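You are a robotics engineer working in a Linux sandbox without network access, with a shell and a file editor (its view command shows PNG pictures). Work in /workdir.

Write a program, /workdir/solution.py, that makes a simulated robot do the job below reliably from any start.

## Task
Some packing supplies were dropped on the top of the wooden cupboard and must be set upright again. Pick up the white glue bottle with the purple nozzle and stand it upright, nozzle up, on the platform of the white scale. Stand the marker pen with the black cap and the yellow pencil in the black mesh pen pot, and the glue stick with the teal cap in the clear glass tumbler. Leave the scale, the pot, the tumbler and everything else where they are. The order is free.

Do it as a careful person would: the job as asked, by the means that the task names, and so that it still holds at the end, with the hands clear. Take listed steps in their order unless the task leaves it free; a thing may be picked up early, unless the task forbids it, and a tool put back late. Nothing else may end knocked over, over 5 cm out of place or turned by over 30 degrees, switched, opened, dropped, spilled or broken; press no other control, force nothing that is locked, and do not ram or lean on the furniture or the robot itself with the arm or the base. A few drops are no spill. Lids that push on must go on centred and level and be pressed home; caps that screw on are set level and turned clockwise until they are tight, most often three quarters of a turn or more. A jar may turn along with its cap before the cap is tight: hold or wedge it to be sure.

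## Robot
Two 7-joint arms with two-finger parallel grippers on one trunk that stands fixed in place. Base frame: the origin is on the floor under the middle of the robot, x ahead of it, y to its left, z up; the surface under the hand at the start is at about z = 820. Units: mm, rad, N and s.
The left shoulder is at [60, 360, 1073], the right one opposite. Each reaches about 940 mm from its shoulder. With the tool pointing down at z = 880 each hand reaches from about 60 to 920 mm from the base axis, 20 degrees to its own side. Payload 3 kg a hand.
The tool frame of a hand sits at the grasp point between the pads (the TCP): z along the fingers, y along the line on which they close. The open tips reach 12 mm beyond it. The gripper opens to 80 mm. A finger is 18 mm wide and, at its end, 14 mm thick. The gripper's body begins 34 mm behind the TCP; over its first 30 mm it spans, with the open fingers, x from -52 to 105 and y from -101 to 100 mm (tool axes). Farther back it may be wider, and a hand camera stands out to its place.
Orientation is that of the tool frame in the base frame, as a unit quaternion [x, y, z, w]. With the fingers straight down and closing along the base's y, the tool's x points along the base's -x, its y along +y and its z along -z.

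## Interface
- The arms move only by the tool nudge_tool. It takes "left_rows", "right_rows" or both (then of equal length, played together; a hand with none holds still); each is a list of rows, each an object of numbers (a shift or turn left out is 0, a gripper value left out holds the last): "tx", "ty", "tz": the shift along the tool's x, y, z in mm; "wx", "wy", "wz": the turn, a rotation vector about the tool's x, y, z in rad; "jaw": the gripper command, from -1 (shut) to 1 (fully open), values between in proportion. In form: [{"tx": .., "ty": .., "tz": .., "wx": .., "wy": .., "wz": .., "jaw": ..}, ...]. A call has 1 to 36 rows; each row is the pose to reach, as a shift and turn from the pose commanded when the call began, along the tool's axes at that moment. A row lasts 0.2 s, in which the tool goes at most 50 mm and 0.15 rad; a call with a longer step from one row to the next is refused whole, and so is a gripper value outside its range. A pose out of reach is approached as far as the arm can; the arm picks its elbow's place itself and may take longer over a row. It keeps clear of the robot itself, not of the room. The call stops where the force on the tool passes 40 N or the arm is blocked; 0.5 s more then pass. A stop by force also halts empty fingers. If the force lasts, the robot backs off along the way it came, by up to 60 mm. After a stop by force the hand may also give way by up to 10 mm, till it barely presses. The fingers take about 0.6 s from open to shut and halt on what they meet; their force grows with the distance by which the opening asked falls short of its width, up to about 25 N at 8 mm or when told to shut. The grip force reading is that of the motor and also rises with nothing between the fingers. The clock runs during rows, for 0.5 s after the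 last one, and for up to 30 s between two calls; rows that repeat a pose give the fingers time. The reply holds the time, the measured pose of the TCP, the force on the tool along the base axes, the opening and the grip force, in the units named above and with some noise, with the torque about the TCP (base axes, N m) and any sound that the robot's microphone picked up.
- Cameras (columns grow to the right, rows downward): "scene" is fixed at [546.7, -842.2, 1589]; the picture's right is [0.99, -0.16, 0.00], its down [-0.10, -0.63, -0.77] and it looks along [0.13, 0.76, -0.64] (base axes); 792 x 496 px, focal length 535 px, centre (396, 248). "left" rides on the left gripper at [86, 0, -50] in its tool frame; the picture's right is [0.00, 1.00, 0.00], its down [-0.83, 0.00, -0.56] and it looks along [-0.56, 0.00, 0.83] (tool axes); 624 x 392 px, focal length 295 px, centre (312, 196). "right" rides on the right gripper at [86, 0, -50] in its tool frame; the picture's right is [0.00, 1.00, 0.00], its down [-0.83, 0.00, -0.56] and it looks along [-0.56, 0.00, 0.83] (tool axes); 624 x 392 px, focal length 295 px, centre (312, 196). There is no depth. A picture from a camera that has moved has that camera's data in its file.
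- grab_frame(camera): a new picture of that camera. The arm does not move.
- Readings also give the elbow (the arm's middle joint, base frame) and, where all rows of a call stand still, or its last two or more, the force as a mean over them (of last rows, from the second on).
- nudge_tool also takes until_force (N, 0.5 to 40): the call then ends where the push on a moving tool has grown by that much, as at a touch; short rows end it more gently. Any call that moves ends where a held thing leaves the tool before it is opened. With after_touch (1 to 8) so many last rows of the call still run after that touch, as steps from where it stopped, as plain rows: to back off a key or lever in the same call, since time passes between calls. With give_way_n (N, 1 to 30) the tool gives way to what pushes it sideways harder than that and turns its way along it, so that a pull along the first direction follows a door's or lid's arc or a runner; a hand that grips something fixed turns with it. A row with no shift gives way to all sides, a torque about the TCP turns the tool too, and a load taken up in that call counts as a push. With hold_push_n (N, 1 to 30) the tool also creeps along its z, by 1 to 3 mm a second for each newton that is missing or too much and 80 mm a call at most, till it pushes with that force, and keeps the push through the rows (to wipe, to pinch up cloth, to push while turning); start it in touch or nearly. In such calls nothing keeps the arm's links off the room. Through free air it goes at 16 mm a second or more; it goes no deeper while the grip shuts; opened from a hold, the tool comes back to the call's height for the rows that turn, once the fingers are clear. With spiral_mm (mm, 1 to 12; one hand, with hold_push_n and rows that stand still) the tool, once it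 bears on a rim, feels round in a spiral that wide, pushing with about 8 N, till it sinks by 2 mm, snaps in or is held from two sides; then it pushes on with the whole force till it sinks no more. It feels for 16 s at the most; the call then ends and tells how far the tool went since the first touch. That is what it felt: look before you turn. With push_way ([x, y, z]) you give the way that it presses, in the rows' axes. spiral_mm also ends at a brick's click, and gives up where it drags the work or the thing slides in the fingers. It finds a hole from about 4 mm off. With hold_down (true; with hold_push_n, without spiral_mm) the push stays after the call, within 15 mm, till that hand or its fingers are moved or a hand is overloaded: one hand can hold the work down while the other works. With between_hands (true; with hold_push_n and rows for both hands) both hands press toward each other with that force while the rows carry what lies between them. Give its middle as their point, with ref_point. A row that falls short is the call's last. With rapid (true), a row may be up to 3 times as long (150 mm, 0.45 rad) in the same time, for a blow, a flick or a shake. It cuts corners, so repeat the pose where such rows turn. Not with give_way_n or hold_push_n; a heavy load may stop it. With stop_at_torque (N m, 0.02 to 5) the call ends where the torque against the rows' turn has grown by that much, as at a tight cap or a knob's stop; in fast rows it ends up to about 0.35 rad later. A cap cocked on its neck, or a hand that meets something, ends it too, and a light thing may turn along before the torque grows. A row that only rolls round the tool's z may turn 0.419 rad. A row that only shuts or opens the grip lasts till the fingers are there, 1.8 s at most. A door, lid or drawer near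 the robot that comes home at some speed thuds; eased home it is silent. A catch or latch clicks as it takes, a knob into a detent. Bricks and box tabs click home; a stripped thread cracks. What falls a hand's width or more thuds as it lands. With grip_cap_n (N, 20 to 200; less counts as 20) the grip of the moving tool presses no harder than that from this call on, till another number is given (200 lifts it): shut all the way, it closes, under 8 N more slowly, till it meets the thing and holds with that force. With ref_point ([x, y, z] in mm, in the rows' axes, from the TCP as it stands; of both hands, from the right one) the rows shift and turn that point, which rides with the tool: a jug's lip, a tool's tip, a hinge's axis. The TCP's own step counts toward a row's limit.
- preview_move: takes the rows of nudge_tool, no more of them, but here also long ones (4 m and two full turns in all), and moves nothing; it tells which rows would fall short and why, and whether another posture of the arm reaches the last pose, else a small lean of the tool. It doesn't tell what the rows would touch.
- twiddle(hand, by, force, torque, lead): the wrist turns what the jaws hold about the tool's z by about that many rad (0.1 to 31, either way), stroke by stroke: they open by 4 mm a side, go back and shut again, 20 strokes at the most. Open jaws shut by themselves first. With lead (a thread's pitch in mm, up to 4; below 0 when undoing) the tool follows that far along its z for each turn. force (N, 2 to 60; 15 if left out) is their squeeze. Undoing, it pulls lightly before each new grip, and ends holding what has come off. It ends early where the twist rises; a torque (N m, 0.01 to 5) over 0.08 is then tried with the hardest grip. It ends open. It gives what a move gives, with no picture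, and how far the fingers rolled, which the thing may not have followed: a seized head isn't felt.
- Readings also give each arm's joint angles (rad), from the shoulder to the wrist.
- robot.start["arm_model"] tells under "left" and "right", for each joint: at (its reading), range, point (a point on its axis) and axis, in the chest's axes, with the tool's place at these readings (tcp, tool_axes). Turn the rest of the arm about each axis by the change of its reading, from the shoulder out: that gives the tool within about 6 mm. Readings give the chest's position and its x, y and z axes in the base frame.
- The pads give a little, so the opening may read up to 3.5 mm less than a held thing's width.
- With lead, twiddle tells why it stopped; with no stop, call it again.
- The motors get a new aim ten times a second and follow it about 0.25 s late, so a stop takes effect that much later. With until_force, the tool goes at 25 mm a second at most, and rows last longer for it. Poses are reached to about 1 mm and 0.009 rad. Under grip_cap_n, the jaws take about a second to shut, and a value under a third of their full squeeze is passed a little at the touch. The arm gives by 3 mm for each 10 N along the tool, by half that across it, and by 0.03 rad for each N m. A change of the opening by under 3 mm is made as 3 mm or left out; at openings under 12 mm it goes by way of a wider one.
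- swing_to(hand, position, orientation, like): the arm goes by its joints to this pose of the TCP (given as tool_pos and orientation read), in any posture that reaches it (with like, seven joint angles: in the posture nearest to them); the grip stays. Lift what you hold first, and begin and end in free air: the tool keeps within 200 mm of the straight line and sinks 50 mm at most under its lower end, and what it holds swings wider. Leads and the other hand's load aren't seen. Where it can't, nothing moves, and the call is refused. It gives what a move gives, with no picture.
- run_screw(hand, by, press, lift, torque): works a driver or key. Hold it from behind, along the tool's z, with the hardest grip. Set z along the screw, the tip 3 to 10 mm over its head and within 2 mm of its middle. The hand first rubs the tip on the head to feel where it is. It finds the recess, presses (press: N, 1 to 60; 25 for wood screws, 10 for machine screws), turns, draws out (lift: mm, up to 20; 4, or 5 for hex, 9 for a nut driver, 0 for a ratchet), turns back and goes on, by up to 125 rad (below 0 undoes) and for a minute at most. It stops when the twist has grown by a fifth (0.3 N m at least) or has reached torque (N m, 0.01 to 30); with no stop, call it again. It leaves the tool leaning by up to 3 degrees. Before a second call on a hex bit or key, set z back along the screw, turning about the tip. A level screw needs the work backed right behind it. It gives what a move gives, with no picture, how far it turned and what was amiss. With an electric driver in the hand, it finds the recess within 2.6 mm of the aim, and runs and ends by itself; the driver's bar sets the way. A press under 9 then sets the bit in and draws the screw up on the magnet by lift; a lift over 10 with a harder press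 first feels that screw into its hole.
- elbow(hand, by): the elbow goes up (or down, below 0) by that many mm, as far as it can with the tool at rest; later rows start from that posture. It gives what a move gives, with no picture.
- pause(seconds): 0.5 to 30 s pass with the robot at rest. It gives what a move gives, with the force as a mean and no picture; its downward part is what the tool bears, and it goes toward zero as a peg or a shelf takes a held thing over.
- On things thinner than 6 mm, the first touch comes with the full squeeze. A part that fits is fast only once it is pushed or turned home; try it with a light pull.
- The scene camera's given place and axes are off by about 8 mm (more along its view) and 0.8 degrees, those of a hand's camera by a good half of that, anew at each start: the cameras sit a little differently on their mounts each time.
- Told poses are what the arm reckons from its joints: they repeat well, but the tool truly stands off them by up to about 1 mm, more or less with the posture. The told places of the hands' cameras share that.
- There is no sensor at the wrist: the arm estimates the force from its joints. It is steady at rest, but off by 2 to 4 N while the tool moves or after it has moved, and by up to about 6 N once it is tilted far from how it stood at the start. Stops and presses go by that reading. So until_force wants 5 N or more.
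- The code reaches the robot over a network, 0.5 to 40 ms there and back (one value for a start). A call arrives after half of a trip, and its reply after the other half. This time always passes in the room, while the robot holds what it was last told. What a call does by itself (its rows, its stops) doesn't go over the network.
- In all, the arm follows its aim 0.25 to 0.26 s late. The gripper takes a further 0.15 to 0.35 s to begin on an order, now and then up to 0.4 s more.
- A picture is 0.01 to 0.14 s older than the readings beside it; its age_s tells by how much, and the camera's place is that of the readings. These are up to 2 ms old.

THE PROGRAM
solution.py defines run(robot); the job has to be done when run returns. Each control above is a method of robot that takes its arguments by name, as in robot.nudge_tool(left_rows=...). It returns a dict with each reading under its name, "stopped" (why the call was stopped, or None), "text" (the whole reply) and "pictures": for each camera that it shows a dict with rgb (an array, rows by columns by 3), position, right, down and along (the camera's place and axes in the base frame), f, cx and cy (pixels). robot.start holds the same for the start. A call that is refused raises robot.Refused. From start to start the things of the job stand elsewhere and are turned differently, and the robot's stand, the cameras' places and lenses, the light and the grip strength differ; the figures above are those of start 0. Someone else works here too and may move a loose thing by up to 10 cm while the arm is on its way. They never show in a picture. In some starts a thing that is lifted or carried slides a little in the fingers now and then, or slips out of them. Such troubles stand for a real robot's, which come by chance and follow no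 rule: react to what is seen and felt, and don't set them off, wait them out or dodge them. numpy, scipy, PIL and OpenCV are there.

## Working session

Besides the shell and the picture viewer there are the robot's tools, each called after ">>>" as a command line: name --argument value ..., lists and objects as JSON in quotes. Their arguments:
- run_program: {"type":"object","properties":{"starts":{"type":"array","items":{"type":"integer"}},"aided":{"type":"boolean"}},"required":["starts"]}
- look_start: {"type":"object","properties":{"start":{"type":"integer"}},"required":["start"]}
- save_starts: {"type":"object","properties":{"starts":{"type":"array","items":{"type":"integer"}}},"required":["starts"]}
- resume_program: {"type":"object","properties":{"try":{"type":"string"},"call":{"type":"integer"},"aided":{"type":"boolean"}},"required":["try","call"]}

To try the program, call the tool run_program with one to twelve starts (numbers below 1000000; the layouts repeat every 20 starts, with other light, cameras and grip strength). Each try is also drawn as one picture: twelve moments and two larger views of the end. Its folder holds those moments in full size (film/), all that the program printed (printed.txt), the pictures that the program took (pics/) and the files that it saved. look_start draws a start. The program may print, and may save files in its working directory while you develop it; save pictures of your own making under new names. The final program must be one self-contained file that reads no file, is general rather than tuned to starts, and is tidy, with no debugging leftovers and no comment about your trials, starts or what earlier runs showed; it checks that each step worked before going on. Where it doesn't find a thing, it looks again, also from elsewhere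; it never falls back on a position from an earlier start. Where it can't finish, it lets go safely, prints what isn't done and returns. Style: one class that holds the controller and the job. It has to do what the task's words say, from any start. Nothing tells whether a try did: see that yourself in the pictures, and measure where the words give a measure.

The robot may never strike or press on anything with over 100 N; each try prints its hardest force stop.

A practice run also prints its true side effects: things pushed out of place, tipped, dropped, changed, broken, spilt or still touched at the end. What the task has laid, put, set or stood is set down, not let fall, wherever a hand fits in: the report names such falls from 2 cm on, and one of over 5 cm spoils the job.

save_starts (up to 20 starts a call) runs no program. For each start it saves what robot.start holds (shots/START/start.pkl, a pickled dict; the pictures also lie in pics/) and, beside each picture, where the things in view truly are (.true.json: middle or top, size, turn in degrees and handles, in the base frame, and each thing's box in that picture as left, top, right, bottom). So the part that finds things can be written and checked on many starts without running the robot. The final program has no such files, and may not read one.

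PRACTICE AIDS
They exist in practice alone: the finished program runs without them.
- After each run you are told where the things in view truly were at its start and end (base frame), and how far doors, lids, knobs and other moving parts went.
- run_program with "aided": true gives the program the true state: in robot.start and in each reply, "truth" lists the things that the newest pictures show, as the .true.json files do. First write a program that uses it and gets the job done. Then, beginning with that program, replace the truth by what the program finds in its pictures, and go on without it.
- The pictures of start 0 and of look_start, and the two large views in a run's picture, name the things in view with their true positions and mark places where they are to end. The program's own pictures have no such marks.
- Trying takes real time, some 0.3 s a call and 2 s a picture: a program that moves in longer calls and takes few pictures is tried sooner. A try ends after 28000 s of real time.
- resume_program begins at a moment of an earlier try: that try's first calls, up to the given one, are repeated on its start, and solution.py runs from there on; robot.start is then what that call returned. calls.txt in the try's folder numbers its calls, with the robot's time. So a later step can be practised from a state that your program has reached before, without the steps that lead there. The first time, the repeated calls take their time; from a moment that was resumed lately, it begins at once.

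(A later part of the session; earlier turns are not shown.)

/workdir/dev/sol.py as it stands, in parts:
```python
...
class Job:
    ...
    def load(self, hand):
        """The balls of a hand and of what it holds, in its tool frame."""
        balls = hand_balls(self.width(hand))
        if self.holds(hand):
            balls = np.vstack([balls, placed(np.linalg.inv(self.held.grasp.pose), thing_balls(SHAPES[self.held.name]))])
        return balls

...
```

>>> run_program --starts '[201,204,207,208,212,213,217,219,225,220,236,234]'

```text
start 201: the program ran to its end; ended at 574 s after 301 calls; force stops 0; side effects: none; picture: runs/021_start201/film.png
truly, at the start (base frame, mm): craft glue bottle middle [744.0, -362.0, 841.0], turned -19.0 degrees; kitchen scale pan top [714.0, 250.0, 838.0], turned -90.0 degrees; glue stick middle [670.0, 480.0, 868.0], turned 87.0 degrees; tumbler middle [855.0, -294.0, 866.0], turned 74.0 degrees; pencil middle [717.0, -10.0, 824.0], turned 0.0 degrees; pen pot middle [693.0, -265.0, 869.0], turned -51.0 degrees; marker pen middle [573.0, 416.0, 829.0], turned 51.0 degrees; kitchen scale tare button middle [610.0, 195.0, 839.0], slid to -0.0 (shut 0.0, open 2.0); kitchen scale middle [696.0, 250.0, 829.0], turned -90.0 degrees; dispatch card middle [626.0, -140.0, 821.0], turned -85.0 degrees
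truly, at the end (base frame, mm): craft glue bottle middle [713.0, 251.0, 925.0], turned -23.0 degrees; kitchen scale pan top [714.0, 250.0, 838.0], turned -90.0 degrees; glue stick middle [855.0, -293.0, 880.0], turned 29.0 degrees; tumbler middle [855.0, -294.0, 866.0], turned 74.0 degrees; pencil middle [686.0, -249.0, 895.0], turned -97.0 degrees; pen pot middle [693.0, -265.0, 869.0], turned -51.0 degrees; marker pen middle [696.0, -281.0, 890.0], turned -75.0 degrees; ball of twine middle [719.0, -524.0, 855.0], turned 0.0 degrees; desk fan vanes middle [801.0, 720.0, 1085.0], turned to 0.0 degrees (shut 0.0, open 180.0); lid middle [876.0, -510.0, 1030.0], turned 0.0 degrees; kitchen scale tare button middle [610.0, 195.0, 839.0], slid to -0.0 (shut 0.0, open 2.0)
truly, parts that move: kitchen scale tare button slides from 0 (shut) to 2 (open) mm: -0 at the start, -0 to -0 on the way, -0 at the end; desk fan vanes turns from 0 (shut) to 180 (open) degrees: 0 at the start, 0 to 0 on the way, 0 at the end; desk fan speed dial turns from 0 (shut) to 120 (open) degrees: 0 at the start, 0 to 0 on the way, 0 at the end
Not done: the pencil is not in its place at the pen pot.

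start 204: the program ran to its end; ended at 540 s after 302 calls; force stops 0; side effects: none; picture: runs/021_start204/film.png
truly, at the start (base frame, mm): craft glue bottle middle [709.0, -302.0, 841.0], turned 7.0 degrees; kitchen scale pan top [714.0, 300.0, 838.0], turned -90.0 degrees; glue stick middle [603.0, 483.0, 868.0], turned 117.0 degrees; tumbler middle [784.0, -280.0, 866.0], turned 31.0 degrees; pencil middle [717.0, 40.0, 824.0], turned 0.0 degrees; pen pot middle [934.0, -250.0, 869.0], turned 2.0 degrees; marker pen middle [594.0, 604.0, 829.0], turned 96.0 degrees; kitchen scale tare button middle [610.0, 245.0, 839.0], slid to -0.0 (shut 0.0, open 2.0); dispatch card middle [626.0, -90.0, 821.0], turned -85.0 degrees; kitchen scale middle [696.0, 300.0, 829.0], turned -90.0 degrees; lid middle [876.0, -460.0, 1030.0], turned 0.0 degrees
truly, at the end (base frame, mm): craft glue bottle middle [716.0, 302.0, 925.0], turned -39.0 degrees; kitchen scale pan top [714.0, 300.0, 838.0], turned -90.0 degrees; glue stick middle [783.0, -281.0, 880.0], turned 12.0 degrees; tumbler middle [784.0, -280.0, 866.0], turned 31.0 degrees; pencil middle [953.0, -246.0, 896.0], turned 156.0 degrees; pen pot middle [934.0, -250.0, 869.0], turned 2.0 degrees; marker pen middle [946.0, -261.0, 890.0], turned -37.0 degrees; ball of twine middle [719.0, -474.0, 855.0], turned 0.0 degrees; lid middle [876.0, -460.0, 1030.0], turned 0.0 degrees; kitchen scale tare button middle [610.0, 245.0, 839.0], slid to -0.0 (shut 0.0, open 2.0); kitchen scale middle [696.0, 300.0, 829.0], turned -90.0 degrees; desk fan vanes middle [801.0, 770.0, 1085.0], turned to 0.0 degrees (shut 0.0, open 180.0)
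truly, parts that move: kitchen scale tare button slides from 0 (shut) to 2 (open) mm: -0 at the start, -0 to -0 on the way, -0 at the end; desk fan vanes turns from 0 (shut) to 180 (open) degrees: 0 at the start, 0 to 0 on the way, 0 at the end; desk fan speed dial turns from 0 (shut) to 120 (open) degrees: 0 at the start, 0 to 0 on the way, 0 at the end; left packing cupboard door turns from 0 (shut) to 108 (open) degrees: 0 at the start, 0 to 0 on the way, 0 at the end

start 207: the program ran to its end; ended at 699 s after 435 calls; force stops 0; side effects: marker on the floor; picture: runs/021_start207/film.png
truly, at the start (base frame, mm): craft glue bottle middle [790.0, -258.0, 841.0], turned -17.0 degrees; kitchen scale pan top [764.0, 350.0, 838.0], turned -90.0 degrees; glue stick middle [897.0, 550.0, 868.0], turned 65.0 degrees; tumbler middle [936.0, -217.0, 866.0], turned -43.0 degrees; pencil middle [767.0, 90.0, 824.0], turned 0.0 degrees; pen pot middle [740.0, -180.0, 869.0], turned 77.0 degrees; marker pen middle [670.0, 574.0, 829.0], turned 144.0 degrees; dispatch card middle [676.0, -40.0, 821.0], turned -85.0 degrees; kitchen scale tare button middle [660.0, 295.0, 839.0], slid to -0.0 (shut 0.0, open 2.0); dispatch card middle [666.0, 120.0, 821.0], turned -90.0 degrees; kitchen scale middle [746.0, 350.0, 829.0], turned -90.0 degrees; ball of twine middle [769.0, -424.0, 855.0], turned 0.0 degrees
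truly, at the end (base frame, mm): craft glue bottle middle [763.0, 351.0, 925.0], turned -161.0 degrees; kitchen scale pan top [764.0, 350.0, 838.0], turned -90.0 degrees; glue stick middle [934.0, -216.0, 880.0], turned 91.0 degrees; tumbler middle [936.0, -217.0, 866.0], turned -43.0 degrees; pencil middle [746.0, -165.0, 895.0], turned -98.0 degrees; pen pot middle [740.0, -180.0, 869.0], turned 77.0 degrees; marker pen middle [-144.0, 359.0, 9.0], turned -31.0 degrees; kitchen scale tare button middle [660.0, 295.0, 839.0], slid to -0.0 (shut 0.0, open 2.0); ball of twine middle [769.0, -424.0, 855.0], turned 0.0 degrees; kitchen scale middle [746.0, 350.0, 829.0], turned -90.0 degrees
truly, parts that move: kitchen scale tare button slides from 0 (shut) to 2 (open) mm: -0 at the start, -0 to -0 on the way, -0 at the end; desk fan vanes turns from 0 (shut) to 180 (open) degrees: 0 at the start, 0 to 0 on the way, 0 at the end; desk fan speed dial turns from 0 (shut) to 120 (open) degrees: 0 at the start, 0 to 0 on the way, 0 at the end; top packing cupboard drawer slides from 0 (shut) to 348 (open) mm: 0 at the start, 0 to 0 on the way, 0 at the end
Trouble with the marker: the marker slipped out of the fingers.
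Trouble with the marker: the marker is not to be seen.
Trouble with the marker: the marker is not to be seen.
Trouble with the marker: the marker is not to be seen.
Not done: the marker is not in its place at the pen pot.

start 208: the program ran to its end; ended at 514 s after 288 calls; force stops 0; side effects: none; picture: runs/021_start208/film.png
truly, at the start (base frame, mm): craft glue bottle middle [746.0, -308.0, 841.0], turned -25.0 degrees; kitchen scale pan top [714.0, 300.0, 838.0], turned -90.0 degrees; glue stick middle [773.0, 466.0, 868.0], turned -89.0 degrees; tumbler middle [678.0, -276.0, 866.0], turned -40.0 degrees; pencil middle [717.0, 40.0, 824.0], turned 0.0 degrees; pen pot middle [840.0, -228.0, 869.0], turned 123.0 degrees; marker pen middle [624.0, 460.0, 829.0], turned 7.0 degrees; kitchen scale tare button middle [610.0, 245.0, 839.0], slid to -0.0 (shut 0.0, open 2.0); kitchen scale middle [696.0, 300.0, 829.0], turned -90.0 degrees; dispatch card middle [626.0, -90.0, 821.0], turned -85.0 degrees; dispatch card middle [616.0, 70.0, 821.0], turned -90.0 degrees; rubber stamp middle [776.0, 100.0, 859.0], turned -90.0 degrees
truly, at the end (base frame, mm): craft glue bottle middle [715.0, 300.0, 925.0], turned -32.0 degrees; kitchen scale pan top [714.0, 300.0, 838.0], turned -90.0 degrees; glue stick middle [678.0, -276.0, 880.0], turned 177.0 degrees; tumbler middle [678.0, -276.0, 866.0], turned -41.0 degrees; pencil middle [843.0, -211.0, 895.0], turned -127.0 degrees; pen pot middle [840.0, -228.0, 869.0], turned 123.0 degrees; marker pen middle [854.0, -218.0, 890.0], turned 44.0 degrees; ball of twine middle [719.0, -474.0, 855.0], turned 0.0 degrees; lid middle [876.0, -460.0, 1030.0], turned 0.0 degrees; kitchen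 scale tare button middle [610.0, 245.0, 839.0], slid to -0.0 (shut 0.0, open 2.0); kitchen scale middle [696.0, 300.0, 829.0], turned -90.0 degrees; desk fan vanes middle [801.0, 770.0, 1085.0], turned to 0.0 degrees (shut 0.0, open 180.0)
truly, parts that move: kitchen scale tare button slides from 0 (shut) to 2 (open) mm: -0 at the start, -0 to -0 on the way, -0 at the end; desk fan vanes turns from 0 (shut) to 180 (open) degrees: 0 at the start, 0 to 0 on the way, 0 at the end; desk fan speed dial turns from 0 (shut) to 120 (open) degrees: 0 at the start, 0 to 0 on the way, 0 at the end; top packing cupboard drawer slides from 0 (shut) to 348 (open) mm: 0 at the start, 0 to 0 on the way, 0 at the end
Trouble with the glue bottle: the left hand did not get there: stopped in row 14 (left hand): the held thing left the tool; the commanded pose is now the measured one.

start 212: the program ran to its end; ended at 471 s after 263 calls; force stops 0; side effects: none; picture: runs/021_start212/film.png
truly, at the start (base frame, mm): craft glue bottle middle [734.0, -424.0, 906.0], turned -9.0 degrees; kitchen scale pan top [714.0, 250.0, 838.0], turned -90.0 degrees; glue stick middle [666.0, 460.0, 868.0], turned -99.0 degrees; tumbler middle [727.0, -361.0, 866.0], turned 134.0 degrees; pencil middle [717.0, -10.0, 824.0], turned 0.0 degrees; pen pot middle [865.0, -187.0, 869.0], turned 76.0 degrees; marker pen middle [562.0, 471.0, 829.0], turned -105.0 degrees; dispatch card middle [626.0, -140.0, 821.0], turned -85.0 degrees; kitchen scale tare button middle [610.0, 195.0, 839.0], slid to -0.0 (shut 0.0, open 2.0); kitchen scale middle [696.0, 250.0, 829.0], turned -90.0 degrees; dispatch card middle [616.0, 20.0, 821.0], turned -90.0 degrees
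truly, at the end (base frame, mm): craft glue bottle middle [713.0, 248.0, 925.0], turned 0.0 degrees; kitchen scale pan top [714.0, 250.0, 838.0], turned -90.0 degrees; glue stick middle [728.0, -363.0, 880.0], turned -159.0 degrees; tumbler middle [727.0, -361.0, 866.0], turned 134.0 degrees; pencil middle [882.0, -185.0, 895.0], turned 166.0 degrees; pen pot middle [865.0, -187.0, 869.0], turned 76.0 degrees; marker pen middle [877.0, -201.0, 890.0], turned -40.0 degrees; ball of twine middle [719.0, -524.0, 855.0], turned 0.0 degrees; lid middle [876.0, -510.0, 1030.0], turned 0.0 degrees; kitchen scale tare button middle [610.0, 195.0, 839.0], slid to -0.0 (shut 0.0, open 2.0)
truly, parts that move: kitchen scale tare button slides from 0 (shut) to 2 (open) mm: -0 at the start, -0 to -0 on the way, -0 at the end; desk fan vanes turns from 0 (shut) to 180 (open) degrees: 0 at the start, 0 to 0 on the way, 0 at the end; desk fan speed dial turns from 0 (shut) to 120 (open) degrees: 0 at the start, 0 to 0 on the way, 0 at the end; top packing cupboard drawer slides from 0 (shut) to 348 (open) mm: 0 at the start, 0 to 0 on the way, 0 at the end
Trouble with the marker: the right hand did not get there: stopped in row 5 (right hand): the force on the tool changed by as much as was asked; the commanded pose now lies on the row's line, as far along as the tool got.

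start 213: the program ran to its end; ended at 585 s after 333 calls; force stops 0; side effects: none; picture: runs/021_start213/film.png
truly, at the start (base frame, mm): craft glue bottle middle [716.0, -456.0, 841.0], turned 10.0 degrees; kitchen scale pan top [714.0, 150.0, 838.0], turned -90.0 degrees; glue stick middle [582.0, 446.0, 868.0], turned -73.0 degrees; tumbler middle [767.0, -402.0, 866.0], turned -112.0 degrees; pencil middle [717.0, -110.0, 824.0], turned 0.0 degrees; pen pot middle [940.0, -332.0, 869.0], turned -40.0 degrees; marker pen middle [612.0, 387.0, 829.0], turned -164.0 degrees; dispatch card middle [626.0, -240.0, 821.0], turned -85.0 degrees; kitchen scale tare button middle [610.0, 95.0, 839.0], slid to -0.0 (shut 0.0, open 2.0); kitchen scale middle [696.0, 150.0, 829.0], turned -90.0 degrees; lid middle [876.0, -610.0, 1030.0], turned 0.0 degrees
truly, at the end (base frame, mm): craft glue bottle middle [714.0, 148.0, 925.0], turned -28.0 degrees; kitchen scale pan top [714.0, 150.0, 838.0], turned -90.0 degrees; glue stick middle [768.0, -404.0, 880.0], turned -118.0 degrees; tumbler middle [767.0, -402.0, 866.0], turned -112.0 degrees; pencil middle [948.0, -347.0, 896.0], turned 146.0 degrees; pen pot middle [940.0, -332.0, 869.0], turned -40.0 degrees; marker pen middle [956.0, -340.0, 890.0], turned -23.0 degrees; desk fan vanes middle [801.0, 620.0, 1085.0], turned to 0.0 degrees (shut 0.0, open 180.0); ball of twine middle [719.0, -624.0, 855.0], turned 0.0 degrees; dispatch card middle [621.0, -244.0, 821.0], turned -85.0 degrees; lid middle [876.0, -610.0, 1030.0], turned 0.0 degrees; desk fan speed dial middle [773.0, 613.0, 867.0], turned to 0.0 degrees (shut 0.0, open 120.0)
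truly, parts that move: kitchen scale tare button slides from 0 (shut) to 2 (open) mm: -0 at the start, -0 to -0 on the way, -0 at the end; desk fan vanes turns from 0 (shut) to 180 (open) degrees: 0 at the start, 0 to 0 on the way, 0 at the end; desk fan speed dial turns from 0 (shut) to 120 (open) degrees: 0 at the start, 0 to 0 on the way, 0 at the end; top packing cupboard drawer slides from 0 (shut) to 348 (open) mm: 0 at the start, 0 to 0 on the way, 0 at the end; left packing cupboard door turns from 0 (shut) to 108 (open) degrees: 0 at the start, 0 to 0 on the way, 0 at the end
Trouble with the marker: the marker slipped out of the fingers.

start 217: the program ran to its end; ended at 402 s after 225 calls; force stops 0; side effects: none; picture: runs/021_start217/film.png
truly, at the start (base frame, mm): craft glue bottle middle [718.0, -359.0, 841.0], turned 2.0 degrees; kitchen scale pan top [714.0, 250.0, 838.0], turned -90.0 degrees; glue stick middle [897.0, 284.0, 868.0], turned -34.0 degrees; tumbler middle [953.0, -340.0, 866.0], turned -135.0 degrees; pencil middle [717.0, -10.0, 824.0], turned 0.0 degrees; pen pot middle [633.0, -256.0, 869.0], turned 164.0 degrees; marker pen middle [658.0, 489.0, 829.0], turned 129.0 degrees; kitchen scale tare button middle [610.0, 195.0, 839.0], slid to -0.0 (shut 0.0, open 2.0); kitchen scale middle [696.0, 250.0, 829.0], turned -90.0 degrees; dispatch card middle [626.0, -140.0, 821.0], turned -85.0 degrees; dispatch card middle [616.0, 20.0, 821.0], turned -90.0 degrees
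truly, at the end (base frame, mm): craft glue bottle middle [711.0, 251.0, 925.0], turned -83.0 degrees; kitchen scale pan top [714.0, 250.0, 838.0], turned -90.0 degrees; glue stick middle [951.0, -340.0, 880.0], turned 154.0 degrees; tumbler middle [953.0, -340.0, 866.0], turned -135.0 degrees; pencil middle [649.0, -269.0, 896.0], turned 108.0 degrees; pen pot middle [633.0, -258.0, 869.0], turned 164.0 degrees; marker pen middle [632.0, -264.0, 885.0], turned -73.0 degrees; ball of twine middle [719.0, -524.0, 855.0], turned 0.0 degrees; desk fan vanes middle [801.0, 720.0, 1085.0], turned to 0.0 degrees (shut 0.0, open 180.0); lid middle [876.0, -510.0, 1030.0], turned 0.0 degrees; kitchen scale tare button middle [610.0, 195.0, 839.0], slid to -0.0 (shut 0.0, open 2.0)
truly, parts that move: kitchen scale tare button slides from 0 (shut) to 2 (open) mm: -0 at the start, -0 to -0 on the way, -0 at the end; desk fan vanes turns from 0 (shut) to 180 (open) degrees: 0 at the start, 0 to 0 on the way, 0 at the end; desk fan speed dial turns from 0 (shut) to 120 (open) degrees: 0 at the start, 0 to 0 on the way, 0 at the end; right packing cupboard door turns from 0 (shut) to 108 (open) degrees: 0 at the start, 0 to 0 on the way, 0 at the end; top packing cupboard drawer slides from 0 (shut) to 348 (open) mm: 0 at the start, 0 to 0 on the way, 0 at the end
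Trouble with the marker: the marker slipped out of the fingers.

start 219: the program ran to its end; ended at 549 s after 322 calls; force stops 0; side effects: none; picture: runs/021_start219/film.png
truly, at the start (base frame, mm): craft glue bottle middle [840.0, -356.0, 841.0], turned -17.0 degrees; kitchen scale pan top [814.0, 250.0, 838.0], turned -90.0 degrees; glue stick middle [662.0, 453.0, 868.0], turned -74.0 degrees; tumbler middle [773.0, -307.0, 866.0], turned -77.0 degrees; pencil middle [817.0, -10.0, 824.0], turned 0.0 degrees; pen pot middle [920.0, -253.0, 869.0], turned 93.0 degrees; marker pen middle [768.0, 454.0, 829.0], turned 77.0 degrees; kitchen scale tare button middle [710.0, 195.0, 839.0], slid to -0.0 (shut 0.0, open 2.0); kitchen scale middle [796.0, 250.0, 829.0], turned -90.0 degrees; dispatch card middle [726.0, -140.0, 821.0], turned -85.0 degrees
truly, at the end (base frame, mm): craft glue bottle middle [813.0, 250.0, 925.0], turned -68.0 degrees; kitchen scale pan top [814.0, 250.0, 838.0], turned -90.0 degrees; glue stick middle [773.0, -308.0, 880.0], turned -134.0 degrees; tumbler middle [773.0, -307.0, 866.0], turned -77.0 degrees; pencil middle [927.0, -268.0, 895.0], turned 136.0 degrees; pen pot middle [920.0, -253.0, 869.0], turned 93.0 degrees; marker pen middle [935.0, -261.0, 890.0], turned -22.0 degrees
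truly, parts that move: kitchen scale tare button slides from 0 (shut) to 2 (open) mm: -0 at the start, -0 to -0 on the way, -0 at the end; desk fan vanes turns from 0 (shut) to 180 (open) degrees: 0 at the start, 0 to 0 on the way, 0 at the end; desk fan speed dial turns from 0 (shut) to 120 (open) degrees: 0 at the start, 0 to 0 on the way, 0 at the end; right packing cupboard door turns from 0 (shut) to 108 (open) degrees: 0 at the start, 0 to 0 on the way, 0 at the end; top packing cupboard drawer slides from 0 (shut) to 348 (open) mm: 0 at the start, 0 to 0 on the way, 0 at the end

start 225: the program ran to its end; ended at 492 s after 278 calls; force stops 0; side effects: none; picture: runs/021_start225/film.png
truly, at the start (base frame, mm): craft glue bottle middle [770.0, -398.0, 841.0], turned -4.0 degrees; kitchen scale pan top [764.0, 200.0, 838.0], turned -90.0 degrees; glue stick middle [926.0, 257.0, 868.0], turned -37.0 degrees; tumbler middle [950.0, -390.0, 866.0], turned 65.0 degrees; pencil middle [767.0, -60.0, 824.0], turned 0.0 degrees; pen pot middle [836.0, -346.0, 869.0], turned -118.0 degrees; marker pen middle [641.0, 553.0, 829.0], turned -145.0 degrees; kitchen scale tare button middle [660.0, 145.0, 839.0], slid to -0.0 (shut 0.0, open 2.0); kitchen scale middle [746.0, 200.0, 829.0], turned -90.0 degrees; dispatch card middle [666.0, -30.0, 821.0], turned -90.0 degrees; dispatch card middle [676.0, -190.0, 821.0], turned -85.0 degrees; rubber stamp middle [826.0, 0.0, 859.0], turned -90.0 degrees
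truly, at the end (base frame, mm): craft glue bottle middle [762.0, 201.0, 925.0], turned -14.0 degrees; kitchen scale pan top [764.0, 200.0, 838.0], turned -90.0 degrees; glue stick middle [947.0, -391.0, 880.0], turned -161.0 degrees; tumbler middle [950.0, -390.0, 866.0], turned 65.0 degrees; pencil middle [903.0, -270.0, 896.0], turned -115.0 degrees; pen pot middle [906.0, -289.0, 869.0], turned -121.0 degrees; marker pen middle [914.0, -281.0, 888.0], turned 50.0 degrees; desk fan vanes middle [851.0, 670.0, 1085.0], turned to 0.0 degrees (shut 0.0, open 180.0); ball of twine middle [769.0, -574.0, 855.0], turned 0.0 degrees
truly, parts that move: kitchen scale tare button slides from 0 (shut) to 2 (open) mm: -0 at the start, -0 to -0 on the way, -0 at the end; desk fan vanes turns from 0 (shut) to 180 (open) degrees: 0 at the start, 0 to 0 on the way, 0 at the end; desk fan speed dial turns from 0 (shut) to 120 (open) degrees: 0 at the start, 0 to 0 on the way, 0 at the end; left packing cupboard door turns from 0 (shut) to 108 (open) degrees: 0 at the start, 0 to 0 on the way, 0 at the end; top packing cupboard drawer slides from 0 (shut) to 348 (open) mm: 0 at the start, 0 to 0 on the way, 0 at the end

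start 220: the program ran to its end; ended at 685 s after 402 calls; force stops 0; side effects: none; picture: runs/021_start220/film.png
truly, at the start (base frame, mm): craft glue bottle middle [706.0, -343.0, 841.0], turned 11.0 degrees; kitchen scale pan top [714.0, 250.0, 838.0], turned -90.0 degrees; glue stick middle [795.0, 545.0, 868.0], turned 78.0 degrees; tumbler middle [779.0, -358.0, 866.0], turned -104.0 degrees; pencil middle [717.0, -10.0, 824.0], turned 0.0 degrees; pen pot middle [852.0, -245.0, 869.0], turned 160.0 degrees; marker pen middle [780.0, 466.0, 829.0], turned 178.0 degrees; kitchen scale tare button middle [610.0, 195.0, 839.0], slid to -0.0 (shut 0.0, open 2.0); kitchen scale middle [696.0, 250.0, 829.0], turned -90.0 degrees; dispatch card middle [626.0, -140.0, 821.0], turned -85.0 degrees; lid middle [876.0, -510.0, 1030.0], turned 0.0 degrees
truly, at the end (base frame, mm): craft glue bottle middle [713.0, 248.0, 925.0], turned -8.0 degrees; kitchen scale pan top [714.0, 250.0, 838.0], turned -90.0 degrees; glue stick middle [778.0, -358.0, 880.0], turned -135.0 degrees; tumbler middle [779.0, -358.0, 866.0], turned -104.0 degrees; pencil middle [869.0, -249.0, 896.0], turned 139.0 degrees; pen pot middle [852.0, -245.0, 869.0], turned 160.0 degrees; marker pen middle [862.0, -260.0, 890.0], turned -45.0 degrees; ball of twine middle [719.0, -524.0, 855.0], turned 0.0 degrees; desk fan vanes middle [801.0, 720.0, 1085.0], turned to 0.0 degrees (shut 0.0, open 180.0); lid middle [876.0, -510.0, 1030.0], turned 0.0 degrees; kitchen scale tare button middle [610.0, 195.0, 839.0], slid to -0.0 (shut 0.0, open 2.0)
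truly, parts that move: kitchen scale tare button slides from 0 (shut) to 2 (open) mm: -0 at the start, -0 to -0 on the way, -0 at the end; desk fan vanes turns from 0 (shut) to 180 (open) degrees: 0 at the start, 0 to 0 on the way, 0 at the end; desk fan speed dial turns from 0 (shut) to 120 (open) degrees: 0 at the start, 0 to 0 on the way, 0 at the end; top packing cupboard drawer slides from 0 (shut) to 348 (open) mm: 0 at the start, 0 to 0 on the way, 0 at the end; right packing cupboard door turns from 0 (shut) to 108 (open) degrees: 0 at the start, 0 to 0 on the way, 0 at the end
Trouble with the glue bottle: the glue bottle does not come to rest.

start 236: the program ran to its end; ended at 585 s after 340 calls; force stops 0; side effects: none; picture: runs/021_start236/film.png
truly, at the start (base frame, mm): craft glue bottle middle [718.0, -559.0, 841.0], turned 2.0 degrees; kitchen scale pan top [714.0, 50.0, 838.0], turned -90.0 degrees; glue stick middle [965.0, 288.0, 868.0], turned -107.0 degrees; tumbler middle [627.0, -542.0, 866.0], turned 91.0 degrees; pencil middle [717.0, -210.0, 824.0], turned 0.0 degrees; pen pot middle [780.0, -475.0, 869.0], turned 73.0 degrees; marker pen middle [642.0, 348.0, 829.0], turned 65.0 degrees; kitchen scale tare button middle [610.0, -5.0, 839.0], slid to -0.0 (shut 0.0, open 2.0); dispatch card middle [626.0, -340.0, 821.0], turned -85.0 degrees; kitchen scale middle [696.0, 50.0, 829.0], turned -90.0 degrees
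truly, at the end (base frame, mm): craft glue bottle middle [711.0, 51.0, 925.0], turned -112.0 degrees; kitchen scale pan top [714.0, 50.0, 838.0], turned -90.0 degrees; glue stick middle [625.0, -542.0, 880.0], turned -167.0 degrees; tumbler middle [627.0, -542.0, 866.0], turned 91.0 degrees; pencil middle [848.0, -509.0, 895.0], turned -153.0 degrees; pen pot middle [830.0, -509.0, 869.0], turned 74.0 degrees; marker pen middle [842.0, -498.0, 890.0], turned 40.0 degrees; desk fan vanes middle [801.0, 520.0, 1085.0], turned to 0.0 degrees (shut 0.0, open 180.0); dispatch card middle [626.0, -340.0, 821.0], turned -85.0 degrees; desk fan speed dial middle [773.0, 513.0, 867.0], turned to 0.0 degrees (shut 0.0, open 120.0); desk fan middle [841.0, 531.0, 1019.0], turned -75.0 degrees
truly, parts that move: kitchen scale tare button slides from 0 (shut) to 2 (open) mm: -0 at the start, -0 to -0 on the way, -0 at the end; desk fan vanes turns from 0 (shut) to 180 (open) degrees: 0 at the start, 0 to 0 on the way, 0 at the end; desk fan speed dial turns from 0 (shut) to 120 (open) degrees: 0 at the start, 0 to 0 on the way, 0 at the end; top packing cupboard drawer slides from 0 (shut) to 348 (open) mm: 0 at the start, 0 to 0 on the way, 0 at the end

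start 234: the program ran to its end; ended at 542 s after 306 calls; force stops 0; side effects: none; picture: runs/021_start234/film.png
truly, at the start (base frame, mm): craft glue bottle middle [718.0, -359.0, 841.0], turned 2.0 degrees; kitchen scale pan top [714.0, 250.0, 838.0], turned -90.0 degrees; glue stick middle [966.0, 374.0, 868.0], turned 57.0 degrees; tumbler middle [789.0, -321.0, 866.0], turned -15.0 degrees; pencil middle [717.0, -10.0, 824.0], turned 0.0 degrees; pen pot middle [820.0, -192.0, 869.0], turned 64.0 degrees; marker pen middle [620.0, 507.0, 829.0], turned 142.0 degrees; dispatch card middle [626.0, -140.0, 821.0], turned -85.0 degrees; kitchen scale tare button middle [610.0, 195.0, 839.0], slid to -0.0 (shut 0.0, open 2.0); lid middle [876.0, -510.0, 1030.0], turned 0.0 degrees; kitchen scale middle [696.0, 250.0, 829.0], turned -90.0 degrees; ink pad middle [826.0, -70.0, 828.0], turned -90.0 degrees; dispatch card middle [616.0, 20.0, 821.0], turned -90.0 degrees
truly, at the end (base frame, mm): craft glue bottle middle [714.0, 248.0, 925.0], turned -85.0 degrees; kitchen scale pan top [714.0, 250.0, 838.0], turned -90.0 degrees; glue stick middle [789.0, -320.0, 880.0], turned 90.0 degrees; tumbler middle [789.0, -321.0, 866.0], turned -15.0 degrees; pencil middle [832.0, -179.0, 895.0], turned -164.0 degrees; pen pot middle [820.0, -192.0, 869.0], turned 64.0 degrees; marker pen middle [828.0, -196.0, 885.0], turned 14.0 degrees; ball of twine middle [719.0, -524.0, 855.0], turned 0.0 degrees; desk fan vanes middle [801.0, 720.0, 1085.0], turned to 0.0 degrees (shut 0.0, open 180.0); lid middle [876.0, -510.0, 1030.0], turned 0.0 degrees; kitchen scale tare button middle [610.0, 195.0, 839.0], slid to -0.0 (shut 0.0, open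 2.0)
truly, parts that move: kitchen scale tare button slides from 0 (shut) to 2 (open) mm: -0 at the start, -0 to -0 on the way, -0 at the end; desk fan vanes turns from 0 (shut) to 180 (open) degrees: 0 at the start, 0 to 0 on the way, 0 at the end; desk fan speed dial turns from 0 (shut) to 120 (open) degrees: 0 at the start, 0 to 0 on the way, 0 at the end
```

```bash
cd /workdir; cmp solution.py dev/bak/sol_020.py; grep -v "pause\|grab_frame" runs/021_start207/calls.txt | awk '{printf "%s:%s:%s ",$1,$2,substr($4,1,2)}'; echo; ls runs/021_start207/pics | grep png | tr '\n' ' '; ls runs/021_start207/film
```

```text
1:1.6:nu 5:4.6:nu 9:7.8:nu 13:10.7:nu 17:13.7:nu 21:17.3:nu 25:31.2:sw 26:37.0:sw 29:40.3:sw 32:46.9:sw 35:50.2:sw 38:53.4:sw 41:85.8:sw 44:89.0:sw 47:91.5:sw 50:95.7:sw 53:98.8:sw 56:104.6:nu 57:107.4:sw 58:110.3:sw 61:113.4:nu 62:116.8:nu 65:119.7:nu 66:121.2:nu 67:122.7:nu 68:129.0:nu 69:131.3:sw 70:133.2:sw 71:135.7:sw 75:138.2:nu 76:141.6:nu 80:144.8:nu 81:146.9:nu 85:152.1:nu 86:154.4:sw 87:157.5:sw 90:160.4:nu 91:163.7:nu 94:166.2:nu 95:167.9:nu 96:169.4:nu 97:175.7:nu 98:177.6:sw 99:180.7:sw 103:183.5:nu 104:188.8:nu 105:191.1:nu 109:194.1:nu 110:196.4:nu 114:203.4:nu 115:206.3:sw 116:209.8:sw 117:212.9:sw 120:215.7:nu 121:219.2:nu 124:222.2:nu 125:223.7:nu 126:225.6:nu 127:231.7:nu 128:235.2:sw 129:237.7:sw 130:240.7:sw 131:243.2:sw 135:245.2:nu 136:248.3:nu 137:251.2:nu 141:254.0:nu 142:256.3:nu 146:261.5:sw 149:264.9:sw 152:271.5:nu 153:274.3:sw 154:277.1:sw 157:279.9:nu 158:283.4:nu 161:286.2:nu 162:287.7:nu 163:289.2:nu 164:295.6:nu 165:298.9:sw 166:301.9:sw 167:305.2:sw 171:307.9:nu 172:311.1:nu 173:314.5:nu 177:317.5:nu 178:319.6:nu 182:327.1:nu 183:330.0:sw 184:331.8:sw 187:334.9:nu 188:338.2:nu 191:340.8:nu 194:343.2:sw 197:350.3:nu 198:351.4:sw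 201:354.6:nu 202:358.1:nu 205:360.9:nu 206:363.2:nu 207:364.7:nu 208:371.3:nu 209:372.8:nu 210:374.7:nu 211:376.7:sw 214:380.5:sw 217:386.1:sw 220:391.5:sw 223:397.9:sw 226:400.3:sw 229:403.8:sw 232:407.1:sw 235:413.5:sw 238:421.4:sw 241:424.1:sw 244:427.6:sw 247:432.7:sw 250:443.0:nu 251:445.0:sw 252:446.5:sw 255:450.0:nu 256:453.3:nu 259:456.0:nu 260:457.5:nu 261:461.0:nu 262:462.5:nu 263:468.8:nu 264:471.5:sw 265:472.6:sw 266:476.5:sw 270:478.7:nu 271:484.0:nu 272:487.1:nu 276:489.9:nu 277:492.0:nu 281:495.2:sw 282:498.2:sw 285:502.1:sw 288:505.0:sw 291:510.0:sw 292:512.4:sw 295:515.2:sw 298:518.6:sw 301:524.2:sw 304:527.0:sw 305:529.6:sw 308:533.9:sw 311:536.5:sw 314:540.5:sw 317:545.6:sw 320:550.8:sw 323:553.1:sw 326:557.0:sw 329:561.0:sw 332:563.9:sw 335:570.4:sw 338:572.6:sw 341:575.6:sw 344:579.4:sw 347:583.7:sw 350:587.0:sw 353:592.2:sw 354:595.9:sw 357:598.7:sw 360:601.6:sw 363:606.7:sw 366:609.5:sw 367:612.1:sw 370:617.6:sw 373:619.8:sw 376:623.3:sw 377:625.4:sw 380:628.8:sw 383:633.8:sw 386:636.8:sw 389:640.0:sw 392:643.9:sw 395:646.9:sw 398:652.4:sw 401:654.6:sw 404:657.5:sw 407:661.8:sw 410:666.3:sw 413:669.5:sw 416:674.7:sw 417:678.0:sw 420:680.1:sw 423:683.2:sw 426:688.2:sw 429:691.7:sw 430:694.2:sw 433:699.3:sw 
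000_left.png 000_right.png 000_scene.png 003_left.png 004_right.png 008_left.png 009_right.png 012_left.png 013_right.png 017_left.png 018_right.png 021_left.png 022_right.png 026_left.png 027_right.png 033_right.png 036_right.png 040_left.png 043_left.png 047_left.png 051_left.png 054_left.png 058_left.png 062_left.png 065_left.png 072_left.png 077_left.png 088_left.png 089_right.png 093_left.png 094_right.png 099_left.png 100_right.png 106_right.png 111_right.png 120_left.png 121_right.png 127_left.png 128_right.png 132_left.png 133_right.png 140_right.png 145_right.png 158_left.png 159_right.png 164_left.png 165_right.png 170_left.png 171_right.png 174_right.png 177_right.png 183_left.png 187_left.png 199_left.png 200_right.png 205_left.png 206_right.png 211_left.png 212_right.png 217_left.png 222_left.png 225_left.png 228_left.png 232_left.png 237_left.png 247_left.png 250_left.png 253_left.png 256_left.png 260_right.png 263_right.png 266_left.png 269_left.png 272_left.png 276_left.png 279_left.png 282_left.png 285_left.png 291_right.png 295_right.png 306_left.png 307_right.png 312_left.png 313_right.png 317_left.png 318_right.png 323_right.png 326_right.png 329_right.png 333_left.png 336_left.png 339_left.png 343_right.png 347_right.png 350_left.png 353_left.png 356_left.png 359_left.png 362_right.png 366_right.png 369_left.png 372_left.png 375_left.png 378_left.png 381_left.png 384_left.png 387_left.png 391_right.png 394_right.png 398_left.png 401_left.png 404_left.png 407_right.png 411_right.png 415_left.png 418_left.png 422_left.png 425_left.png 428_right.png 431_right.png 434_left.png 437_left.png 440_left.png 444_left.png 447_left.png 450_left.png 453_left.png 456_right.png 459_right.png 463_left.png 466_left.png 469_left.png 473_right.png 477_right.png 00_0s.png
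01_31s.png
02_86s.png
03_110s.png
04_145s.png
05_189s.png
06_244s.png
07_302s.png
08_378s.png
09_469s.png
10_584s.png
11_699s.png
```

View /workdir/runs/021_start207/film.png

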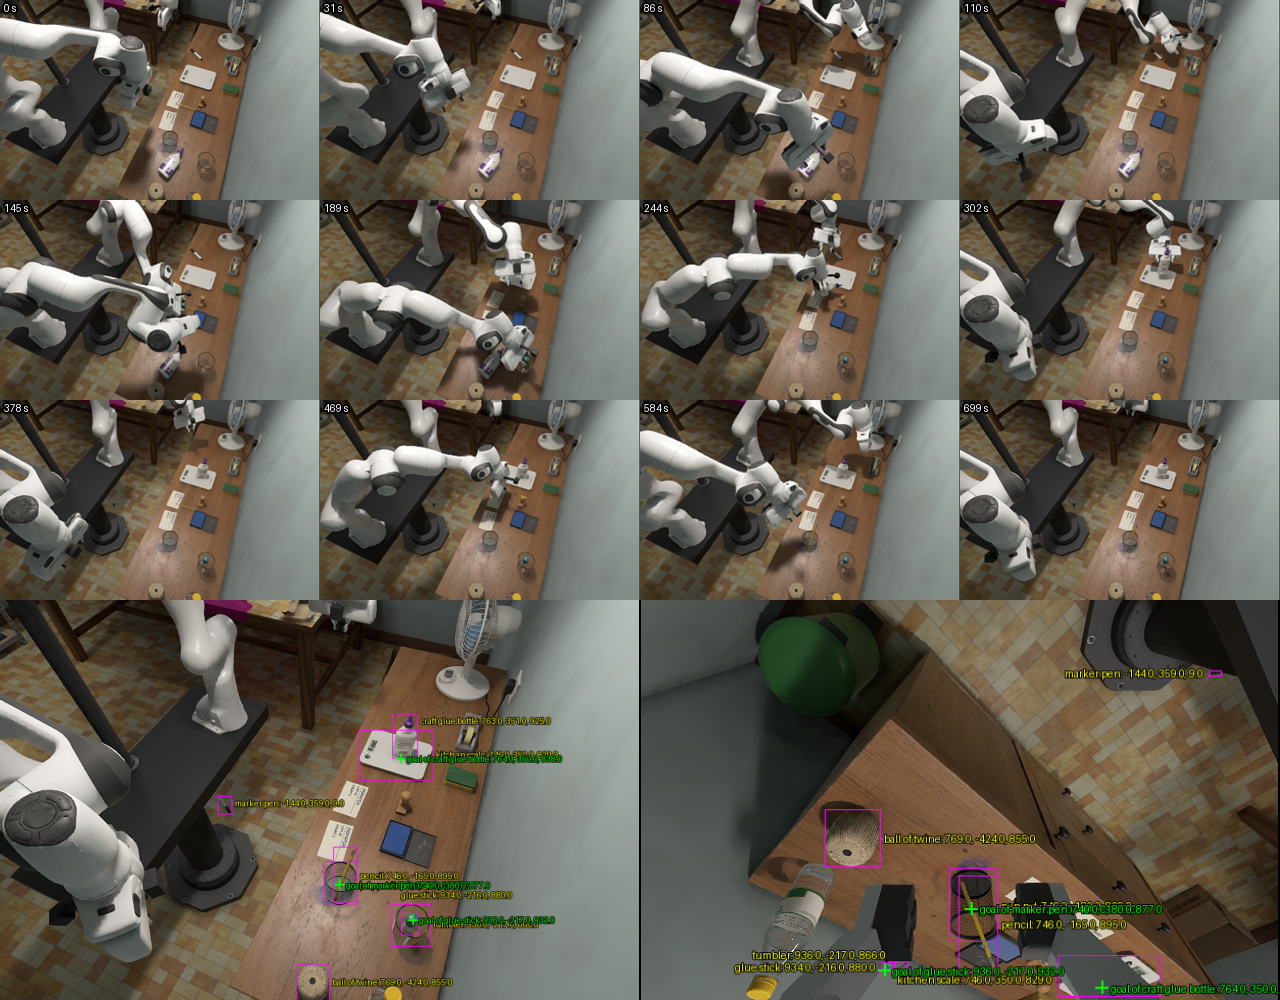

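```bash
cd /workdir; cat dev/rv.py | head -40; python - <<'E'
import cv2,json,numpy as np
d='runs/021_start207/pics/'
ims=[]
for n in ['217_left','222_left','228_left','232_left','237_left','247_left']:
    im=cv2.imread(d+n+'.png'); j=json.load(open(d+n+'.json')); print(n,{k:j[k] for k in j if k in('position','along','down')})
    cv2.putText(im,n,(5,20),0,.7,(0,255,255),2); ims.append(im)
cv2.imwrite('view/a.png',np.vstack([np.hstack(ims[i:i+2]) for i in(0,2,4)]))
E
```

```text
"""load a run's records: R=load('007_start1'); R.view(id) ; draw overlays"""
import pickle,sys,glob,numpy as np,cv2,sol as M
from lib import sheet
from scipy.spatial.transform import Rotation as Rot
np.set_printoptions(precision=1,suppress=True,linewidth=200)
NAMES={'glue stick':'glue stick','glue bottle':'craft glue bottle','marker':'marker pen','pencil':'pencil','scale':'kitchen scale','pen pot':'pen pot','tumbler':'tumbler'}
class Run:
    def __init__(s,name):
        d=sorted(glob.glob('/workdir/runs/'+name+'*'))[0]; f=open(d+'/views.pkl','rb'); s.recs=[]; s.raw={}
        while True:
            try: r=pickle.load(f)
            except EOFError: break
            if r[0]=='view': s.raw[r[1]]=r[2]
            else: s.recs.append(r)
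        c=[r for r in s.recs if r[0]=='clutter']
        s.cams=c[-1][2]['cams'] if c else {}; s.casts=c[-1][2]['casts'] if c else None; s.cl=c
    def view(s,i):
        d=s.raw[i]; v=M.make_view(d['pic'],d['hand']); v.id=i; v.robot=d['robot']; v.rgb=d['pic']['rgb']; M.correct(v,d['mount'])
        if i in s.cams: v.place,v.axes=s.cams[i]
        v.clear=(~M.outline_mask(v,v.robot,8)).astype(np.uint8); M.classify(v,d['cast'] if i not in s.cams and d['cast'] is not None else s.casts[d['hand']]); v.truth=d['truth']
        return v
    def world(s,rec):
        w=rec[2]['world']; w.caution=getattr(w,'caution',4.); c=[r for r in s.cl if r[1]<=rec[1]][-1][2]
        held=np.unpackbits(c['held'])[:np.prod(c['shape'])].reshape(c['shape'])>0
        w.clutter=M.distances(held)-np.maximum(M.distances(~held)-7,0); w.failed=getattr(w,'failed',[]); return w
    def finds(s,name=None): return [r for r in s.recs if r[0]=='find' and name in(None,r[2]['name'])]
def draw(v,items,zoom=1,crop=None):
    im=v.rgb.copy(); im[v.clear==0]=im[v.clear==0]*0.6+np.array([60,0,0]); im=cv2.resize(im,None,fx=zoom,fy=zoom,interpolation=cv2.INTER_CUBIC)
    for name,P,col in items:
        pts=M.edge_points(M.SHAPES[name],P,v)[0] if name in M.SHAPES else M.solid(name,P)
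        for p in M.project(v,pts):
            if np.abs(p).max()<3000: cv2.circle(im,tuple(np.rint((p+.5)*zoom-.5).astype(int)),1,col,-1)
    return im
if __name__=='__main__':
    R=Run(sys.argv[1]); ids=[int(a) for a in sys.argv[2].split(',')]; ims=[]
    for i in ids:
        v=R.view(i); it=[(r[2]['name'],r[2]['result'][0],(0,255,0)) for r in R.finds() if i in r[2]['ids'] and len(r[2]['ids'])<5]
        it+=[(r[2]['held'].name,r[2]['tool']@np.linalg.inv(r[2]['held'].grasp.pose),(255,255,0)) for r in R.recs if r[0]=='grip' and i in r[2]['ids']]
        ims.append(draw(v,it))
    sheet(ims,'a',2 if len(ims)<5 else 3,1.0 if len(ims)<5 else .85,ids)
217_left {'position': [640.7, 592.2, 1018.5], 'down': [-0.7971, 0.5818, 0.1616], 'along': [-0.1283, 0.0984, -0.9869]}
222_left {'position': [664.3, 573.2, 955.6], 'down': [-0.8018, 0.5754, 0.1616], 'along': [-0.1296, 0.0966, -0.9869]}
228_left {'position': [625.9, 484.0, 1118.6], 'down': [-0.5916, 0.7954, 0.1318], 'along': [0.0823, 0.2221, -0.9716]}
232_left {'position': [626.8, 549.8, 1018.6], 'down': [-0.8141, 0.5804, 0.0196], 'along': [-0.012, 0.0168, -0.9998]}
237_left {'position': [657.5, 527.4, 960.4], 'down': [-0.8138, 0.5808, 0.0231], 'along': [-0.0176, 0.0151, -0.9998]}
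247_left {'position': [625.2, 481.9, 1129.7], 'down': [-0.5944, 0.7931, 0.1323], 'along': [0.0874, 0.2274, -0.9698]}
```

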